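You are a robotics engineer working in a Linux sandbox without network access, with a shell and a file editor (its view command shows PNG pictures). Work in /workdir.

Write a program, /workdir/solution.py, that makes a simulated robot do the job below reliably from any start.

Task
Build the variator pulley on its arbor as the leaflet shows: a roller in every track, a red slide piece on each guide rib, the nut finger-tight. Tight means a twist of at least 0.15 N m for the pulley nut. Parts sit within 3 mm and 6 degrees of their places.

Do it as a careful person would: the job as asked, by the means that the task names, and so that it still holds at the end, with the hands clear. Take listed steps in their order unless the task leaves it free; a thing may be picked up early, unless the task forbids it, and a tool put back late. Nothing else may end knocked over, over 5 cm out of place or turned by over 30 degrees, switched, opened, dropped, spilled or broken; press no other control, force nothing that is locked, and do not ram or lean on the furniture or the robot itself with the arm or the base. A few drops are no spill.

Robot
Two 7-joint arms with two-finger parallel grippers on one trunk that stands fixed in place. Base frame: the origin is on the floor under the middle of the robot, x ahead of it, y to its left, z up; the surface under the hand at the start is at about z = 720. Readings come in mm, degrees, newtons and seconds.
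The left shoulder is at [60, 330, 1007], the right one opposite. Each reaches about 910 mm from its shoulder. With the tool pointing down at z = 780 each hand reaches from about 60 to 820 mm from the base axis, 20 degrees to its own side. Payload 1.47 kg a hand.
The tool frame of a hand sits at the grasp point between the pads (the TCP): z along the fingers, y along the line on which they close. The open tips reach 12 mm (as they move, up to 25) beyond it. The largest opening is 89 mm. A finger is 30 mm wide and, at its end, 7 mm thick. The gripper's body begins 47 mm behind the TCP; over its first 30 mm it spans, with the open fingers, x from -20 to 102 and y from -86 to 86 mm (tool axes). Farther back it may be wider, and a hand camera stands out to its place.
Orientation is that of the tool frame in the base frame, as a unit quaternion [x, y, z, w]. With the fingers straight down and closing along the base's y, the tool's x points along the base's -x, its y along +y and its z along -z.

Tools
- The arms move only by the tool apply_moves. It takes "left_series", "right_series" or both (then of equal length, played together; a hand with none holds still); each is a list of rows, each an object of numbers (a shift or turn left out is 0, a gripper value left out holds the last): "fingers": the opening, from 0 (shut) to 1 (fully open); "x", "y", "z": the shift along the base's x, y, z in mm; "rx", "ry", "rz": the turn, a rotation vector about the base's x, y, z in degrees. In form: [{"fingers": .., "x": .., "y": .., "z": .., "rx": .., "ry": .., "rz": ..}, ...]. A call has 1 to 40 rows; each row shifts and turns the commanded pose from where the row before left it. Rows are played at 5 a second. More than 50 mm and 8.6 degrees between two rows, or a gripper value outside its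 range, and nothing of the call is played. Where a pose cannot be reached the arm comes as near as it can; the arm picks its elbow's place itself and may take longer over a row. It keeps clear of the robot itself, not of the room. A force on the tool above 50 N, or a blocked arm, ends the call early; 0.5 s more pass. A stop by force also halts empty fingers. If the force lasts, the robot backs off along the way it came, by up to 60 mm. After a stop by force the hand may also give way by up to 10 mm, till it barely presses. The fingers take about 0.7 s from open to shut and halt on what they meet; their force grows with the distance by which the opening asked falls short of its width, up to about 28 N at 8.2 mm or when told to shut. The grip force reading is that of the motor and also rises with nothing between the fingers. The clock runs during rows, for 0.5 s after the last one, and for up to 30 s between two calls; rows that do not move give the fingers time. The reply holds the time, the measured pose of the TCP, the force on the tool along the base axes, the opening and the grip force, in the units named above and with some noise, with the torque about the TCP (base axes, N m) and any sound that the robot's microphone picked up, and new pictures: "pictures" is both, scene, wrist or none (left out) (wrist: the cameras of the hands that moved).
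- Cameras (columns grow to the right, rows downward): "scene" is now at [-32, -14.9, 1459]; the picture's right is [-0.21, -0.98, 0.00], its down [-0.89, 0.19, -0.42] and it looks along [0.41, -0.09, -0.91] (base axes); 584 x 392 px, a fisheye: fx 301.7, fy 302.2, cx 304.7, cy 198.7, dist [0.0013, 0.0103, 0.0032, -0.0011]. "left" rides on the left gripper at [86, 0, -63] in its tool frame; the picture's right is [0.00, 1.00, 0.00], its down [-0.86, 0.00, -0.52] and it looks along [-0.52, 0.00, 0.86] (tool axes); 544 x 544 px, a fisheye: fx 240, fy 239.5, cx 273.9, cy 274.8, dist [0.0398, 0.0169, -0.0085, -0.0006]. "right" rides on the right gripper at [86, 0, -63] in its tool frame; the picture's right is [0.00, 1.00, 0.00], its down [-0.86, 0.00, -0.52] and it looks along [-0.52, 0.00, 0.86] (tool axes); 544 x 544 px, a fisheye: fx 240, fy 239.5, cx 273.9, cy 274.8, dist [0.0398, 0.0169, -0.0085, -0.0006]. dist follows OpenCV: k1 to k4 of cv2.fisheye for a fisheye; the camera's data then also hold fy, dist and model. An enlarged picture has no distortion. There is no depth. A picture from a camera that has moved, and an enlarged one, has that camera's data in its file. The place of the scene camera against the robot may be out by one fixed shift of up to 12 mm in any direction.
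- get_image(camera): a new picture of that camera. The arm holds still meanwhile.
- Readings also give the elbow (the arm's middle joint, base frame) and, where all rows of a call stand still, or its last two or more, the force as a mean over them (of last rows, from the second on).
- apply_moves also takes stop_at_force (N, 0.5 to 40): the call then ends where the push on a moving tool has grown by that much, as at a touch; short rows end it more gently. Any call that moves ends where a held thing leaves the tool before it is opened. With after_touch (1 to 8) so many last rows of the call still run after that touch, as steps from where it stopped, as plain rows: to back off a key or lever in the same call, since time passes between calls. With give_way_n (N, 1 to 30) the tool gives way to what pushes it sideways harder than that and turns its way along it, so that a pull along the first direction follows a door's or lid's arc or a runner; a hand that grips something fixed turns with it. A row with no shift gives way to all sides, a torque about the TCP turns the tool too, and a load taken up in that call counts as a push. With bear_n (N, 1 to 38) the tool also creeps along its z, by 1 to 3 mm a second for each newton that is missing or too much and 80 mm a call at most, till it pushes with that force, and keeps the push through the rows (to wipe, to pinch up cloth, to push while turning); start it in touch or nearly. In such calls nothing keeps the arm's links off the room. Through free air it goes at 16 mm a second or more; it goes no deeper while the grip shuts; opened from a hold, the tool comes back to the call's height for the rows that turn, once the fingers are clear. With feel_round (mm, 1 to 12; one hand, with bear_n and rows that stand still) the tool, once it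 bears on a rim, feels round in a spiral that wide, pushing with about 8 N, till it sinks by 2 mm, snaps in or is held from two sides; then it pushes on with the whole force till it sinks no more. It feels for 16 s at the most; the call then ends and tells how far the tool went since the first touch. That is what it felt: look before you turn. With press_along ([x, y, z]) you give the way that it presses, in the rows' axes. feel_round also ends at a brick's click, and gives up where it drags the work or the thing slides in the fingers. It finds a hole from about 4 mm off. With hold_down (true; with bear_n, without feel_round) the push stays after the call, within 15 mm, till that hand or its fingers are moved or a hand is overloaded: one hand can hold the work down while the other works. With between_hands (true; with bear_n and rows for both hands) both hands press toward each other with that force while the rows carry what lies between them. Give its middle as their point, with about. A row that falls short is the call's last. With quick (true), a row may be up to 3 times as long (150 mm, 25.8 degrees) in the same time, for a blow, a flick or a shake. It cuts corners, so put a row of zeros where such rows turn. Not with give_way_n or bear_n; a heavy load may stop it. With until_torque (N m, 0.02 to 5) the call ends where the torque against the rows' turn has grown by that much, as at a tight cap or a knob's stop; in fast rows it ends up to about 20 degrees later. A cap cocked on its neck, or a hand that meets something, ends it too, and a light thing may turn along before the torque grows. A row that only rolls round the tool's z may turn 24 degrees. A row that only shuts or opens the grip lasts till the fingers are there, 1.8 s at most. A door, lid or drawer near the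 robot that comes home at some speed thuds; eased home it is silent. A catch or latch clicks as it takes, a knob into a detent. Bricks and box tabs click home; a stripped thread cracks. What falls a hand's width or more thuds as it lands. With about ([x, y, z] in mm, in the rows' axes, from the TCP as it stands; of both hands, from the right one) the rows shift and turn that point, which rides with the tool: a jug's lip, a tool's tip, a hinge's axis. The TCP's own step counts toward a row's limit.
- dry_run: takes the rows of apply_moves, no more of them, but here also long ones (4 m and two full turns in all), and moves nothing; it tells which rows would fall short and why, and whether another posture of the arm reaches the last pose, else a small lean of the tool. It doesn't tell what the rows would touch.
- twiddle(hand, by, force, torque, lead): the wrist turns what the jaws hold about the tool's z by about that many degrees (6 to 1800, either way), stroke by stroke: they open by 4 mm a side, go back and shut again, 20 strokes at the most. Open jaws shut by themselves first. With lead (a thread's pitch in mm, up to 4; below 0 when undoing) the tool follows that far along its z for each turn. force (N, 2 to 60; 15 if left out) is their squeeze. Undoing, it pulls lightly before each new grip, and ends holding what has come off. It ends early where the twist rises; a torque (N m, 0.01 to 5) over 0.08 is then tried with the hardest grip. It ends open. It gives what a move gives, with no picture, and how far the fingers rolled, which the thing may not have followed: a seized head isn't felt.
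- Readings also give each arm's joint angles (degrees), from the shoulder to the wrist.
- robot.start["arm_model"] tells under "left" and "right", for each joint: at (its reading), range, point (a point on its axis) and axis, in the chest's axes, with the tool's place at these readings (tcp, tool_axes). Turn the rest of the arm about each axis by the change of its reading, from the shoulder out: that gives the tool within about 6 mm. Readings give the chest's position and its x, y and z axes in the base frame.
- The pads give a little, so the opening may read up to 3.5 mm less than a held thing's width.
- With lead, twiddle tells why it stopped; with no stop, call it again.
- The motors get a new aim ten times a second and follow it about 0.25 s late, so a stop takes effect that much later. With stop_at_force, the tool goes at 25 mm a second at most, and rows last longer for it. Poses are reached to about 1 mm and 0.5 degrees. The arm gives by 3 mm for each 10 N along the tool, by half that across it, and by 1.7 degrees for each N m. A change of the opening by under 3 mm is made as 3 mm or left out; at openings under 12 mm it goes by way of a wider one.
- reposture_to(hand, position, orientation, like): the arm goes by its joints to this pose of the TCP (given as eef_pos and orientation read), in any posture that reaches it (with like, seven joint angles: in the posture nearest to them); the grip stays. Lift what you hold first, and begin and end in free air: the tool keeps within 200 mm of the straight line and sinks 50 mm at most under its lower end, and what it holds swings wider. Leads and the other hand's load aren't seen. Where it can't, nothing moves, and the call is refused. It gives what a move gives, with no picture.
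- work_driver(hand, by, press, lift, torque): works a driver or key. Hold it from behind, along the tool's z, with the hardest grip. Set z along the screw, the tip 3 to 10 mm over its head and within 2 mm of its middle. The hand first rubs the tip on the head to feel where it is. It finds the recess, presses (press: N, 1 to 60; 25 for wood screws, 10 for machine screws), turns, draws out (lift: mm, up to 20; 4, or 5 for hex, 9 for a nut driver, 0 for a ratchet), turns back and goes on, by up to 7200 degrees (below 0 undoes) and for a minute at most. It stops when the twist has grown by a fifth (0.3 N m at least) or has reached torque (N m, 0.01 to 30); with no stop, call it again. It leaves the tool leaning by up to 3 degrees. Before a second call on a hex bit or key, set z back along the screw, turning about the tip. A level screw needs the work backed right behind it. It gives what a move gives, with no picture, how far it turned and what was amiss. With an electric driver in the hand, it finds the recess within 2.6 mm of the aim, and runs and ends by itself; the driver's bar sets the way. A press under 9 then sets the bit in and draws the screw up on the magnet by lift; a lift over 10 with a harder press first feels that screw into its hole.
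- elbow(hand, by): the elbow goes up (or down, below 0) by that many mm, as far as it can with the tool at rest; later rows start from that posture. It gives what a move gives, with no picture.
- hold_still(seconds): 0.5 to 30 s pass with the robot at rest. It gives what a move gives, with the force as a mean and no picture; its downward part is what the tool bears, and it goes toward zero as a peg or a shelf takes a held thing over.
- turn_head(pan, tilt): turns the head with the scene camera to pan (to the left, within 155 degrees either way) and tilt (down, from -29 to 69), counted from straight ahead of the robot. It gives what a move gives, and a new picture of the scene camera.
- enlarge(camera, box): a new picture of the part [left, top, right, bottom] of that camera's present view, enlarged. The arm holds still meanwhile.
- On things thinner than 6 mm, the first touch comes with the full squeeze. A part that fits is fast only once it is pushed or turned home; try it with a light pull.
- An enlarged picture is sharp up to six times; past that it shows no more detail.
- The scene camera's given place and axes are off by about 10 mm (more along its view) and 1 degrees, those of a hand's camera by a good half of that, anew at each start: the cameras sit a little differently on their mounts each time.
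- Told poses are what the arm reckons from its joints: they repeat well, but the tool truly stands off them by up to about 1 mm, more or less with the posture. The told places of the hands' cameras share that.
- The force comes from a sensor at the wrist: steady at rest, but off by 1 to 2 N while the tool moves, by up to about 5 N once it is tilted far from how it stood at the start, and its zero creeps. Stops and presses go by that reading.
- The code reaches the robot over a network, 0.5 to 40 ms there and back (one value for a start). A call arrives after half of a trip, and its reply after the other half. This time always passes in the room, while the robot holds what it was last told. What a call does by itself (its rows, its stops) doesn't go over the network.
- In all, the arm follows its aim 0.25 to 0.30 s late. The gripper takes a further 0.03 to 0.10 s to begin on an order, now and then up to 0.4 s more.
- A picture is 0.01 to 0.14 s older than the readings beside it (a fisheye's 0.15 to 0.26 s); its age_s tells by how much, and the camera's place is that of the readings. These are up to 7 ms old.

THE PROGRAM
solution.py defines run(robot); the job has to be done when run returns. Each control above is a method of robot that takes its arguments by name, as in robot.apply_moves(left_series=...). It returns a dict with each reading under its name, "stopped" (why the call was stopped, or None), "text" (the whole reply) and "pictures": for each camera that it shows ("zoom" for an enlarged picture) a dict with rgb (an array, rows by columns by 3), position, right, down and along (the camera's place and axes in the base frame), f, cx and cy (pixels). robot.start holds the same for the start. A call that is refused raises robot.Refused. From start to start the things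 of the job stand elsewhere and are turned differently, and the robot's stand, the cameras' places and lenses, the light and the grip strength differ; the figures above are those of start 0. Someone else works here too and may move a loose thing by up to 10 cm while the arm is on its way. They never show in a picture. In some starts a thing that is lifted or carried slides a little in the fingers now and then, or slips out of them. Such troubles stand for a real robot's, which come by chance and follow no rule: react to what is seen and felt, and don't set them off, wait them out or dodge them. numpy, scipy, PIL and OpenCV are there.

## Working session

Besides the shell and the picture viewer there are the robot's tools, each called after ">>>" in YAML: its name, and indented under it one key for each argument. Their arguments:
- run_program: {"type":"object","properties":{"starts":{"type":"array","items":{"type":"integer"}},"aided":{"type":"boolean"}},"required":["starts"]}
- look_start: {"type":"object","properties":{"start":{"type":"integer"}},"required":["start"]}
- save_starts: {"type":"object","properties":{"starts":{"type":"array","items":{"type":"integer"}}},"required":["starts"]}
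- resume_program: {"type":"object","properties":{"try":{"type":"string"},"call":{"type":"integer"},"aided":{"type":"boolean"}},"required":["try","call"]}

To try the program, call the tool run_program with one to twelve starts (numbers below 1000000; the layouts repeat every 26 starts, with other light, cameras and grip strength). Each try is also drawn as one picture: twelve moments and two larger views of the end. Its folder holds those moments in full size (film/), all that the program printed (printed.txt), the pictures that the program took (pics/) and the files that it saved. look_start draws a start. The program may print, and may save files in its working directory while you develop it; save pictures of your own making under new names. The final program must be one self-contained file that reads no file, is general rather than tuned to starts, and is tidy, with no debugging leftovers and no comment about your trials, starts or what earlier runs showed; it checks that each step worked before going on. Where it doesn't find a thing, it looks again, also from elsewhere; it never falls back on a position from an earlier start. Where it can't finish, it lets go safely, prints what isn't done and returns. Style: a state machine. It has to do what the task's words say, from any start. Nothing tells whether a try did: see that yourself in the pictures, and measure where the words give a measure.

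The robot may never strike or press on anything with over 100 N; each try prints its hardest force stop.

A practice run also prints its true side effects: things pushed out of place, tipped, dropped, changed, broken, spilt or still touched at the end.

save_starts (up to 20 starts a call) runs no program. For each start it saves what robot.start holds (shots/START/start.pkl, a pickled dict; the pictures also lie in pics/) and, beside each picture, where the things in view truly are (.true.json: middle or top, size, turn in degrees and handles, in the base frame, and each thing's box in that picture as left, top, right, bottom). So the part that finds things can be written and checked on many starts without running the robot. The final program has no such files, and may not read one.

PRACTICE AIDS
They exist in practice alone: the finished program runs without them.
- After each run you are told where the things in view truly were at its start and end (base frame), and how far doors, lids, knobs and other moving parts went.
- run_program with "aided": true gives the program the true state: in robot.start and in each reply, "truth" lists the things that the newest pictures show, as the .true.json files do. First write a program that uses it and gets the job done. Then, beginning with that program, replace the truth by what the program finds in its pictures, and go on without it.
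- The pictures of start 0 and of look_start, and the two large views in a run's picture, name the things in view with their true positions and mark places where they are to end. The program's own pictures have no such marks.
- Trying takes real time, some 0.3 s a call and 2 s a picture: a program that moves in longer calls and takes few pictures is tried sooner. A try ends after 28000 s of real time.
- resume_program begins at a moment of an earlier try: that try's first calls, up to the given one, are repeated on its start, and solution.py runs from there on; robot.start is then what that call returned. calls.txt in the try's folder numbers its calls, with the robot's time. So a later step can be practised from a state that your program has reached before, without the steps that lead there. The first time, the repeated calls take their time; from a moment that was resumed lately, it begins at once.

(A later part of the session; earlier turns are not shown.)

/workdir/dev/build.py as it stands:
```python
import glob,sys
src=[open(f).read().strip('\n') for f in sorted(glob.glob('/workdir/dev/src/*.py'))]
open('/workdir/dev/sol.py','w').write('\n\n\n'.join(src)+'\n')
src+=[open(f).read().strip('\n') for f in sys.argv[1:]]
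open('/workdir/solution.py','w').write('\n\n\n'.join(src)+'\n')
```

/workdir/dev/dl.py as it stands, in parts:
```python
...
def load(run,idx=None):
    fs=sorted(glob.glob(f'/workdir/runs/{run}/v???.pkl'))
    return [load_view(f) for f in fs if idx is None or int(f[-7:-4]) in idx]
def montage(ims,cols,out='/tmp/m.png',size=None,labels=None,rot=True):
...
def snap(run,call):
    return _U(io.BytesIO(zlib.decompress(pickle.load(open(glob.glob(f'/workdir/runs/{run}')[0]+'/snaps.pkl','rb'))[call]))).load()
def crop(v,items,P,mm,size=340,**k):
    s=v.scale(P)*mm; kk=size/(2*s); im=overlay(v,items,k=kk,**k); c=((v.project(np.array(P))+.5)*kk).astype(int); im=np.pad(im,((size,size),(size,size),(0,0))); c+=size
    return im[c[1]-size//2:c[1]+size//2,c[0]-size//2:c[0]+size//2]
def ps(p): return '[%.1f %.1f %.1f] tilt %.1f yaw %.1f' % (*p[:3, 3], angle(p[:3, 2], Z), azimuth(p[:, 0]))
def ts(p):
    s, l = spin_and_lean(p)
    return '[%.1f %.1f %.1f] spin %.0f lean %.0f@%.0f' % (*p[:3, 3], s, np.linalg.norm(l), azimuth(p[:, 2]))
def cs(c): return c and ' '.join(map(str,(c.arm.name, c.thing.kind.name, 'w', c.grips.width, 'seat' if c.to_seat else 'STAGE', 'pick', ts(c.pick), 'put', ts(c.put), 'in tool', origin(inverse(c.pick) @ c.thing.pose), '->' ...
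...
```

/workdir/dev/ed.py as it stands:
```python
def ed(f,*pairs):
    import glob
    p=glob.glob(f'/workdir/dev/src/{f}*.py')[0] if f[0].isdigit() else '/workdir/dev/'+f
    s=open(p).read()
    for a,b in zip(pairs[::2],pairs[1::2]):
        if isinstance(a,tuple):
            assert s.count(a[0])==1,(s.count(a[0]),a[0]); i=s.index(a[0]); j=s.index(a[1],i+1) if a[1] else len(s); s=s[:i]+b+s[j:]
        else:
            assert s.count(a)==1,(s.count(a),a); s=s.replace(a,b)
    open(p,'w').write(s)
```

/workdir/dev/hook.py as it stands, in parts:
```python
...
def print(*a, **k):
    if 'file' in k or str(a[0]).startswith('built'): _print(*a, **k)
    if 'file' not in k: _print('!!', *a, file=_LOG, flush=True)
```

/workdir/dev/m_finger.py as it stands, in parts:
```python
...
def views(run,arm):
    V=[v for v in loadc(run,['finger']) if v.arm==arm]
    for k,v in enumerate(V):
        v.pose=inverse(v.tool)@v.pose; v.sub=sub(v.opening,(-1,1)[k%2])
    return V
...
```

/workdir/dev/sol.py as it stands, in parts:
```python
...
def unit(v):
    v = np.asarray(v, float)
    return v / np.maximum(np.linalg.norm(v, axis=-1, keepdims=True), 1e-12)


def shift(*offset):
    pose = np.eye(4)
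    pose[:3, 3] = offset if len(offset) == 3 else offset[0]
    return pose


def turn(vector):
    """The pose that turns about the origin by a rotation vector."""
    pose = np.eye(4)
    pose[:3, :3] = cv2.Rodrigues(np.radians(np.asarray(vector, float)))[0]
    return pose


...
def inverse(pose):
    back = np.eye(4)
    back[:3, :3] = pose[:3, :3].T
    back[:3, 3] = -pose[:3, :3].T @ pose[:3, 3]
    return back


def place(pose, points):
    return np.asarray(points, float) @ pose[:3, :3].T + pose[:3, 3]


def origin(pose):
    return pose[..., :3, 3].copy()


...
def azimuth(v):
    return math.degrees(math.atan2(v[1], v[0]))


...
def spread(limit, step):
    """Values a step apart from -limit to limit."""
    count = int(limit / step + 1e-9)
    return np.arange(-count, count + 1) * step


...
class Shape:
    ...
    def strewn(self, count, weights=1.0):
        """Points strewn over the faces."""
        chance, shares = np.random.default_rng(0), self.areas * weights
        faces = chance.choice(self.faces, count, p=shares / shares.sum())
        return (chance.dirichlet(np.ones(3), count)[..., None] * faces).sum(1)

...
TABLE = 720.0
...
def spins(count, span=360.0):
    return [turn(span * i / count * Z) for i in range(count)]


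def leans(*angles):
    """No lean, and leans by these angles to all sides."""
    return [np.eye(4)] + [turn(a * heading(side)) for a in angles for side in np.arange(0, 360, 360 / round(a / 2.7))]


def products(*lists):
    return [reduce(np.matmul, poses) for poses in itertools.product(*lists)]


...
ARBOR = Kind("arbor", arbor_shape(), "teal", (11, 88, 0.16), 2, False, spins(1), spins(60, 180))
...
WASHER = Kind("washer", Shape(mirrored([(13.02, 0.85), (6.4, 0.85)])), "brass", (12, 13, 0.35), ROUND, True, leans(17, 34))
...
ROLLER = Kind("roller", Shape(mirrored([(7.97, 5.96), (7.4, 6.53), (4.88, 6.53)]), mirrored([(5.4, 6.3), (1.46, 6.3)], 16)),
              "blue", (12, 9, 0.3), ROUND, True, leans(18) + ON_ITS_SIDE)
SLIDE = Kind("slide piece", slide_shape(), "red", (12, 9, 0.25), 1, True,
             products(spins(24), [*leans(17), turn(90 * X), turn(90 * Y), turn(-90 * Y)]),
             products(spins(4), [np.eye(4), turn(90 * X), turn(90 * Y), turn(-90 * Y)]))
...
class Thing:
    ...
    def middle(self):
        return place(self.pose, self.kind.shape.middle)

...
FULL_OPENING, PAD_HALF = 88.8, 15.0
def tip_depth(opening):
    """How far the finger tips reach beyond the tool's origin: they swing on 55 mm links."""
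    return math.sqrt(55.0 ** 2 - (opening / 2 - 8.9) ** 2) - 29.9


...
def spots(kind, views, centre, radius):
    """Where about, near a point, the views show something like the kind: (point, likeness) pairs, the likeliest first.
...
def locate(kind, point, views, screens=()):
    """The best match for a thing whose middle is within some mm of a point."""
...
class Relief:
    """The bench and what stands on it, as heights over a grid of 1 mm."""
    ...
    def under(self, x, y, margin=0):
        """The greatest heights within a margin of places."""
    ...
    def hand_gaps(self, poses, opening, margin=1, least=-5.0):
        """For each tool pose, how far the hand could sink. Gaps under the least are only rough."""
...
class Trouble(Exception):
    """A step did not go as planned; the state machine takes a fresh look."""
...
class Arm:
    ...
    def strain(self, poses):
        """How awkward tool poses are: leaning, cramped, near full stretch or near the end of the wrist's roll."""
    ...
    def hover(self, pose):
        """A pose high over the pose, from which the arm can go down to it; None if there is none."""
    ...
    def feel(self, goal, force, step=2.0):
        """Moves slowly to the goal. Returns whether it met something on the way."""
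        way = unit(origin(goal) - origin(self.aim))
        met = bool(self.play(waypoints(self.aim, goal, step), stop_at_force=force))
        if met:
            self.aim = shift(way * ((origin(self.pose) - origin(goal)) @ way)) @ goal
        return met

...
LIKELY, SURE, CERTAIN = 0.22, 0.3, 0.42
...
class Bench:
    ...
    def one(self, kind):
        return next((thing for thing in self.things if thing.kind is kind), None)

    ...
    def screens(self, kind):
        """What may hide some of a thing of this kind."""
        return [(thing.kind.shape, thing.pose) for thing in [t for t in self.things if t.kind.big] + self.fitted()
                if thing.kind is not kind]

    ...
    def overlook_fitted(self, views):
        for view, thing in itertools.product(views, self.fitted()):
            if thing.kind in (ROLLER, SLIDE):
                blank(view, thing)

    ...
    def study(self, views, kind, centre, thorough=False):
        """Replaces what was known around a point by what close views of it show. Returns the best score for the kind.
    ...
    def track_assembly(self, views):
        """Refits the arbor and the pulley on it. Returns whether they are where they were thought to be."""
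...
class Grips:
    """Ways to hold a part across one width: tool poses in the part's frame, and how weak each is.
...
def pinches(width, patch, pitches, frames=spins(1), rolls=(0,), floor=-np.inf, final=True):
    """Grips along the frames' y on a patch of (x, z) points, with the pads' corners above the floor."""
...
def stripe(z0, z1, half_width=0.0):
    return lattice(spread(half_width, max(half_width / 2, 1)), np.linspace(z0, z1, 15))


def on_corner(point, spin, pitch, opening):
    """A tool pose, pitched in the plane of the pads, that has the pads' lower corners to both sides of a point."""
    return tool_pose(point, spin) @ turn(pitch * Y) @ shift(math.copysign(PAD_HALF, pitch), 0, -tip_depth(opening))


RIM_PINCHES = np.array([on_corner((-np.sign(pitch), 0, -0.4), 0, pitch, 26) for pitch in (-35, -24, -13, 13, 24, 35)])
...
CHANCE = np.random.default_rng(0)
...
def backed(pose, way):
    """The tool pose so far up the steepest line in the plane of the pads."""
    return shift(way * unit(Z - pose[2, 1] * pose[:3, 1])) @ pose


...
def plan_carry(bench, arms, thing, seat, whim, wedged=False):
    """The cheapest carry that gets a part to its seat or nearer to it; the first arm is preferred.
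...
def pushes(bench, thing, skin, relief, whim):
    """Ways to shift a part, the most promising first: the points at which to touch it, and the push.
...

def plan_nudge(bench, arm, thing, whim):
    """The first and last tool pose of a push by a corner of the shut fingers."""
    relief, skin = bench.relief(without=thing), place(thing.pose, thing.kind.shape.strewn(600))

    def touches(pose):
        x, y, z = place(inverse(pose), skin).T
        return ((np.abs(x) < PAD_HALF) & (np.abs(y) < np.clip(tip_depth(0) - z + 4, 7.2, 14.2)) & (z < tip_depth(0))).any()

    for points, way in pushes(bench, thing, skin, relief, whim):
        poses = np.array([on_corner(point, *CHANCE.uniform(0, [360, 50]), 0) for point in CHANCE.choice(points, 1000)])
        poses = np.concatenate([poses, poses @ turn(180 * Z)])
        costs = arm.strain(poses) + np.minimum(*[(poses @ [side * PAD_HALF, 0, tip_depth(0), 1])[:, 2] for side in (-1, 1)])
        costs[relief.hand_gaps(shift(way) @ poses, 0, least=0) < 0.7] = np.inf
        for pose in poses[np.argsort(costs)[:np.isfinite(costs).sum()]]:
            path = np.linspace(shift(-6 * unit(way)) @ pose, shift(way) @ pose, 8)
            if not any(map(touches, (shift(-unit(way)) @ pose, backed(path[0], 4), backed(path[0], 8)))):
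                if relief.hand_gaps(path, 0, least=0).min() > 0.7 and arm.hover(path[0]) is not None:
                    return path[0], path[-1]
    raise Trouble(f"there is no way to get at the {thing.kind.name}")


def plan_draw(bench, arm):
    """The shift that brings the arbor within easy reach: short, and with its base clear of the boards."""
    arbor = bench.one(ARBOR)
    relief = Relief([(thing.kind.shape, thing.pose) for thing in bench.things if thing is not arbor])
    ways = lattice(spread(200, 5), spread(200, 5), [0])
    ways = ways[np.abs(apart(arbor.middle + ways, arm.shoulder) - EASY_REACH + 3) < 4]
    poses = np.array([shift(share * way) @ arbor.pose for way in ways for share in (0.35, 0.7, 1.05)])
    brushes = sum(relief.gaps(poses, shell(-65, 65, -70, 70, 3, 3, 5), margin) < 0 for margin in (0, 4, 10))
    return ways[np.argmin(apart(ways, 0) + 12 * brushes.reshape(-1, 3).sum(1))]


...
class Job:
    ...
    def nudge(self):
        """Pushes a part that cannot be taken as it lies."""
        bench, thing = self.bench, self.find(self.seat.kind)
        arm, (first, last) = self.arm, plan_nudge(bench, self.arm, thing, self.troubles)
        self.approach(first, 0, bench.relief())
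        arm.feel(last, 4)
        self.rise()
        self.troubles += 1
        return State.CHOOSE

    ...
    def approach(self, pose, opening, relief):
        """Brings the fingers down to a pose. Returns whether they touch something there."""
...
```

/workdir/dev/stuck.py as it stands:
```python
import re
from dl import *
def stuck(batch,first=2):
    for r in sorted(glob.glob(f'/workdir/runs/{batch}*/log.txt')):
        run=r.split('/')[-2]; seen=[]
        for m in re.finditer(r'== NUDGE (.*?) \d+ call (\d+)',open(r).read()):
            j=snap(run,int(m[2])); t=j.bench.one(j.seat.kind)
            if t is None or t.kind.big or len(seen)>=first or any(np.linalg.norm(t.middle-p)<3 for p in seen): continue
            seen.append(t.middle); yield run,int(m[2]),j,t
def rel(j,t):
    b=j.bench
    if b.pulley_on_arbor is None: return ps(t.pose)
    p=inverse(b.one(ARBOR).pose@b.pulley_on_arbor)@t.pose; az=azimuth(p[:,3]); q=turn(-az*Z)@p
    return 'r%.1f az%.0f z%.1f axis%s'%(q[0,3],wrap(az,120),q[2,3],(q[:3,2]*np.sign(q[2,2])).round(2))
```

```bash
cd /workdir/dev; python3 - <<'E'
from ed import ed
ed('40',('def plan_nudge(','def plan_draw('),'''def plan_nudge(bench, arm, thing, whim):
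    """A push by the corner of a finger: the first and last tool pose, and the opening."""
    relief, skin = bench.relief(without=thing), place(thing.pose, thing.kind.shape.strewn(600))

    def touches(pose):
        x, y, z = place(inverse(pose), skin).T
        outside, behind = np.abs(y) - opening / 2, tip_depth(opening) - z
        return ((np.abs(x) < PAD_HALF) & (outside > 0) & (outside < np.clip(behind + 4, 7.2, 14.2)) & (behind > 0)).any()

    for (points, way), opening in itertools.product(pushes(bench, thing, skin, relief, whim), (0, 40)):
        points = CHANCE.choice(points, 2000)
        draws = CHANCE.uniform([0, -50, -5.5], [360, 50, 5.5], points.shape)
        poses = np.array([on_corner(point, spin, pitch, opening) @ shift(0, side + math.copysign(opening / 2, side), 0)
                          for point, (spin, pitch, side) in zip(points, draws)])
        costs = arm.strain(poses) + points[:, 2]
        costs[relief.hand_gaps(shift(way) @ poses, opening, least=0) < 0.7] = np.inf
        for pose in poses[np.argsort(costs)[:np.isfinite(costs).sum()]]:
            path = np.linspace(shift(-6 * unit(way)) @ pose, shift(way) @ pose, 8)
            if not any(map(touches, (shift(-unit(way)) @ pose, backed(path[0], 4), backed(path[0], 8)))):
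                if relief.hand_gaps(path, opening, least=0).min() > 0.7 and arm.hover(path[0]) is not None:
                    return path[0], path[-1], opening
    raise Trouble(f"there is no way to get at the {thing.kind.name}")


''')
ed('50','''        arm, (first, last) = self.arm, plan_nudge(bench, self.arm, thing, self.troubles)
        self.approach(first, 0, bench.relief())
        arm.feel(last, 4)''','''        first, last, opening = plan_nudge(bench, self.arm, thing, self.troubles)
        self.approach(first, opening, bench.relief())
        self.arm.feel(last, 4)''')
E
cd ..; python3 dev/build.py; dev/py <<'E'
from stuck import *
L=list(stuck('034_start1[34][52]',3))[3:]
j=snap('034_start148',354); V=load('034_start148',[74,75]); j.bench.track_assembly(V), j.bench.study(V,ROLLER,V[0].P[0]); L.append(('148',0,j,j.bench.one(ROLLER)))
for run,call,j,t in L:
    t0=time.time()
    try: a,b,o=plan_nudge(j.bench,j.arm,t,0)
    except Trouble as e: print(run[-3:],call,t.kind.name,rel(j,t),'NONE %.0fs'%(time.time()-t0)); continue
    way=origin(b)-origin(a); way-=6*unit(way)
    dt=time.time()-t0; r0=rel(j,t); t.pose=shift(way)@t.pose
    print(run[-3:],call,t.kind.name,r0,'->',rel(j,t)[:18],'%.0fs'%dt,ts(a),o)
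ims=[]
for run,call,vs,kind,P in (('034_start141',572,[121,122],WASHER,[662,138,794]),('034_start153',715,[168,169],SLIDE,[681,152,791])):
    j=snap(run,call); V=load(run,vs); b=j.bench; b.overlook_fitted(V)
    sp=spots(kind,V,np.array(P,float),30); print(sp[:3])
    for rests in (kind.rests, products(leans(22,45,68,90),spins(max(16//kind.folds,1),360/kind.folds))):
        k=copy.copy(kind); k.rests=rests; t0=time.time(); t=locate(k,sp[0][0] if sp else np.array(P,float),V,b.screens(kind)); print(ps(t.pose),t.score,len(rests),time.time()-t0)
    ims+=[crop(v,[(kind.shape,t.pose)],P,30,screens=b.screens(kind)) for v in V]
montage(ims,4)
E
```

```text
135 360 roller r33.3 az32 z20.3 axis[-0.02 -0.64  0.77] -> r37.3 az32 z20.3 a 0s [661.6 -150.0 819.7] spin 67 lean 28@-113 0
135 379 roller r36.2 az19 z21.5 axis[-0.03 -0.62  0.78] -> r34.7 az25 z21.5 a 1s [640.3 -140.4 820.8] spin -77 lean 32@-77 0
135 398 roller r40.1 az2 z21.7 axis[-0.03 -0.4   0.92] -> r40.2 az2 z17.7 ax 0s [632.1 -101.5 820.4] spin 50 lean 11@50 40
142 311 roller r31.2 az-31 z20.3 axis[-0.    0.63  0.78] -> r31.2 az-31 z16.3  0s [702.3 -44.6 820.5] spin -45 lean 37@-45 0
142 330 roller r33.8 az-11 z20.9 axis[0.01 0.57 0.82] -> r29.9 az-13 z20.9  0s [705.7 -33.6 820.2] spin -13 lean 25@-13 0
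142 349 roller r35.2 az5 z20.8 axis[0.01 0.5  0.86] -> r35.2 az5 z16.8 ax 0s [678.5 -39.7 822.6] spin 115 lean 38@-65 0
148 0 roller r27.2 az32 z20.5 axis[-0.01 -0.68  0.73] -> r27.2 az32 z16.5 a 0s [667.2 -69.9 820.2] spin 23 lean 41@23 0
[]
[657.0 134.3 800.1] tilt 30.6 yaw -1.2 0.1386797047810226 20 0.46405768394470215
[658.8 133.9 803.2] tilt 89.9 yaw 85.8 0.8997518489788106 84 0.892824649810791
[(array([682., 152., 790.]), 3.544264316558838)]
[677.3 150.0 790.0] tilt 94.1 yaw -31.7 0.26818563134591983 240 2.874467134475708
[681.4 152.6 790.8] tilt 103.2 yaw -11.2 0.624622965038989 1344 14.643798589706421
```

View /tmp/m.png

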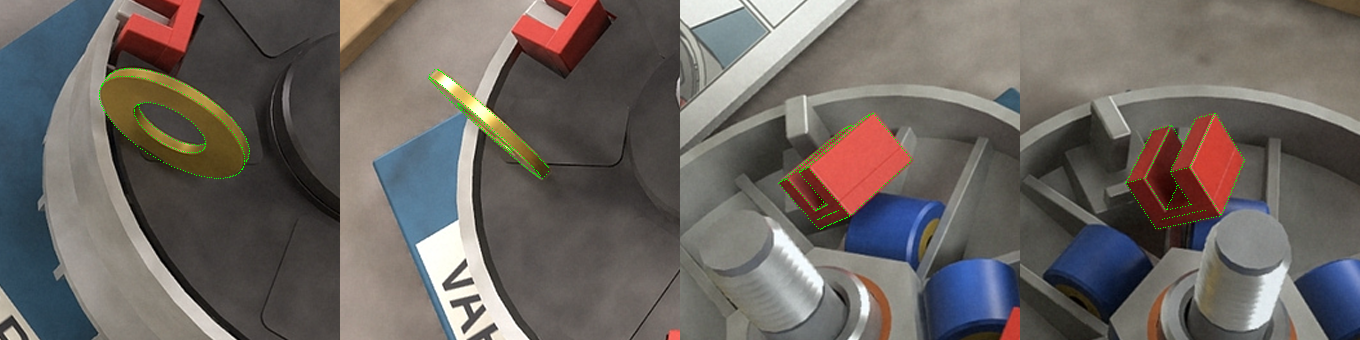

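```bash
cd /workdir/dev; python3 - <<'E'
from ed import ed
ed('40','unit(axis[2] * axis - Z)), -4 * Z','unit(axis[2] * axis - Z)), -2.5 * Z','return path[0], path[-1], opening','return path[0], shift(2 * unit(way)) @ path[-1], opening',
'np.abs(ways @ around_arbor) + 0.1 * whim','np.abs(ways @ around_arbor) + 0.1 * ways @ outwards + 0.1 * whim',
'''rolls=spread(14, 7)), Grips(26, RIM_PINCHES, np.full(6, 8.0), grazing=True)],''','''rolls=spread(14, 7)), Grips(26, RIM_PINCHES, np.full(6, 8.0), grazing=True),
             pinches(26, stripe(-1, 1), spread(90, 15), final=False)],''')
ed('15','''    def alike(self, pose):''','''    @property
    def tumbles(self):
        """Turns of every sort, for a part that has fallen and got caught."""
        return products(leans(*np.arange(22.5, 91 if self.reversible else 160, 22.5)), spins(max(16 // self.folds, 1), 360 / self.folds))

    def alike(self, pose):''')
ed('27','def locate(kind, point, views, screens=()):','def locate(kind, point, views, screens=(), rests=()):','for rest in kind.rests]','for rest in rests or kind.rests]',
'def spots(kind, views, centre, radius):','def spots(kind, views, centre, radius, faintest=1.0):','np.nonzero(likeness > 1)','np.nonzero(likeness > faintest)')
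ed('35',('''            points = [point for point, _ in spots(example''','        boards = Relief('),'''            hits = spots(example, views, centre, radius)
            if sought and not hits:
                hits = spots(example, views, centre, radius, 0.25)[:1] * (colour != "steel") + [(centre.copy(), 0)]
            hits = sorted(((self.explained(example, point, views[0]), point) for point, _ in hits), key=lambda hit: hit[0])
            for explained, point in hits[:3]:
                point[2] = max(min(point[2], relief.under(*point[:2], 8) + 14), TABLE + example.blob[0])
                if not explained:
                    found += [locate(other, point, views, self.screens(other)) for other in kinds if other.colour == colour]
                elif thorough and sought:
                    found.append(locate(kind, point, views, self.screens(kind)))
            if sought and not kind.big and not any(thing.kind.colour == colour and thing.score > CERTAIN for thing in found):
                found.append(locate(kind, hits[0][1], views, self.screens(kind), kind.tumbles))
''')
E
cd ..; python3 dev/build.py; dev/py <<'E'
from stuck import *
L=list(stuck('034_start1[34][52]',3))[3:]
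for run,call,j,t in L:
    t0=time.time()
    try: a,b,o=plan_nudge(j.bench,j.arm,t,0)
    except Trouble as e: print(run[-3:],call,t.kind.name,rel(j,t),'NONE %.0fs'%(time.time()-t0)); continue
    way=origin(b)-origin(a); way-=8*unit(way)
    dt=time.time()-t0; r0=rel(j,t); t.pose=shift(way)@t.pose
    print(run[-3:],call,t.kind.name,r0,'->',rel(j,t)[:18],'%.0fs'%dt,ts(a),o)
for run,call,vs,kind in (('034_start141',572,[121,122],WASHER),('034_start153',715,[168,169],SLIDE)):
    j=snap(run,call); V=load(run,vs); b=j.bench; t0=time.time(); s=b.study(V,kind,V[0].P[0]); t=b.one(kind); print(s,t and ps(t.pose),time.time()-t0)
    print(cs(plan_carry(b,j.arms,t,j.seat,0)))
E
```

```text
135 360 roller r33.3 az32 z20.3 axis[-0.02 -0.64  0.77] -> r37.3 az32 z20.3 a 0s [661.6 -150.0 819.7] spin 67 lean 28@-113 0
135 379 roller r36.2 az19 z21.5 axis[-0.03 -0.62  0.78] -> r34.7 az25 z21.5 a 1s [640.3 -140.4 820.8] spin -77 lean 32@-77 0
135 398 roller r40.1 az2 z21.7 axis[-0.03 -0.4   0.92] -> r40.1 az2 z19.2 ax 0s [651.1 -120.0 821.8] spin 77 lean 18@77 0
142 311 roller r31.2 az-31 z20.3 axis[-0.    0.63  0.78] -> r31.2 az-31 z17.8  0s [700.8 -44.8 819.9] spin -43 lean 37@-43 0
142 330 roller r33.8 az-11 z20.9 axis[0.01 0.57 0.82] -> r29.9 az-13 z20.9  0s [697.1 -40.5 820.3] spin -25 lean 37@-25 0
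142 349 roller r35.2 az5 z20.8 axis[0.01 0.5  0.86] -> r35.2 az5 z18.3 ax 0s [675.1 -37.2 820.7] spin 118 lean 43@-62 0
0.9094129518534935 [646.8 132.4 784.6] tilt 16.4 yaw -0.8 6.286144018173218
None
0.0 [681.4 152.6 790.8] tilt 103.2 yaw -11.2 29.5781466960907
left slide piece w 15.7 STAGE pick [685.3 146.0 819.9] spin 4 lean 13@94 put [388.8 46.3 758.9] spin 4 lean 13@94 in tool [-3.35  0.   29.9 ] -> [385.0 52.8 729.8] tilt 103.2 yaw -11.2
```

```bash
cd /workdir/dev; python3 - <<'E'
from ed import ed
ed('35','''            if thing.score > SURE and thing.middle[2] > floor - 5''','''            best = max(other.score for other in found if other.kind.colour == thing.kind.colour)
            if thing.score > max(SURE, CERTAIN * best) and thing.middle[2] > floor - 5''')
E
cd ..; python3 dev/build.py; dev/py <<'E'
from stuck import *
run,call,j,t=list(stuck('034_start135',1))[0]
b=j.bench; relief=b.relief(without=t); skin=place(t.pose,t.kind.shape.strewn(600))
points,way=next(pushes(b,t,skin,relief,0)); P=b.one(ARBOR).pose@b.pulley_on_arbor
az=azimuth(place(inverse(P),t.middle)); F=P@turn(az*Z)
print(place(inverse(F),points),way)
for y in range(-24,12,2): print('%3d'%y,*['%3d'%(relief.under(*place(F,(x,y,0))[:2])-P[2,3]) for x in range(16,52,2)])
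E
```

```text
[[33.16 -5.67 24.04]
 [33.14 -6.45 23.4 ]
 [33.11 -7.22 22.76]
 [33.09 -7.99 22.13]
 [33.07 -8.76 21.49]] [-0.  -0.  -2.5]
-24  22  22  18  17  17  17  17  17  17  17  29  29  29  29  26 -31 -31 -31
-22  23  23  30  33  21  21  17  17  17  29  29  29  17  26  26 -31 -31 -31
-20  23  31  31  34  34  21  21  17  17  29  29  17  17  17  26  26 -31 -31
-18  23  33  34  34  35  35  21  17  17  17  17  17  17  17  26  26 -31 -31
-16  33  34  34  35  35  35  34  21  17  17  17  17  17  13  13  26  -1 -31
-14  34  34  35  35  35  35  34  21  17  17  17  13  13  13  13  26  26 -31
-12  35  35  35  35  35  34  34  33  17  17  13  13  13  13  13  26  26 -31
-10  35  35  35  35  34  34  33  31  17  17  17  17  17  17  17  17  26 -31
 -8  35  35  35  34  34  33  31  17  17  17  13  17  17  17  13  13  26  -1
 -6  13  13  34  34  33  30  13  13  13  13  13  13  13  13  13  13  26  -1
 -4  13  13  13  33  31  13  13  13  13  13  13  13  13  13  13  13  26  26
 -2  13  13  13  30  13  13  13  13  13  13  13  13  13  13  13  13  26  26
  0  23  13  13  13  13  13  13  13  13  13  13  13  13  13  13  13  26  26
  2  23  13  13  13  13  13  13  13  13  13  13  13  13  13  13  13  26  26
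  4  23  13  13  13  13  13  13  13  13  13  13  13  13  13  13  26  26  26
  6  23  17  13  17  17  17  17  17  17  17  17  17  17  17  17  26  26  26
  8  23  17  17  17  17  17  17  17  17  17  17  17  13  13  17  17  26  26
 10  17  13  13  13  13  13  13  13  13  13  13  13  13  13  13  26  26 -31
```

```bash
cd /workdir
dev/mk; rm -f STOP
```

```text
(no output)
```

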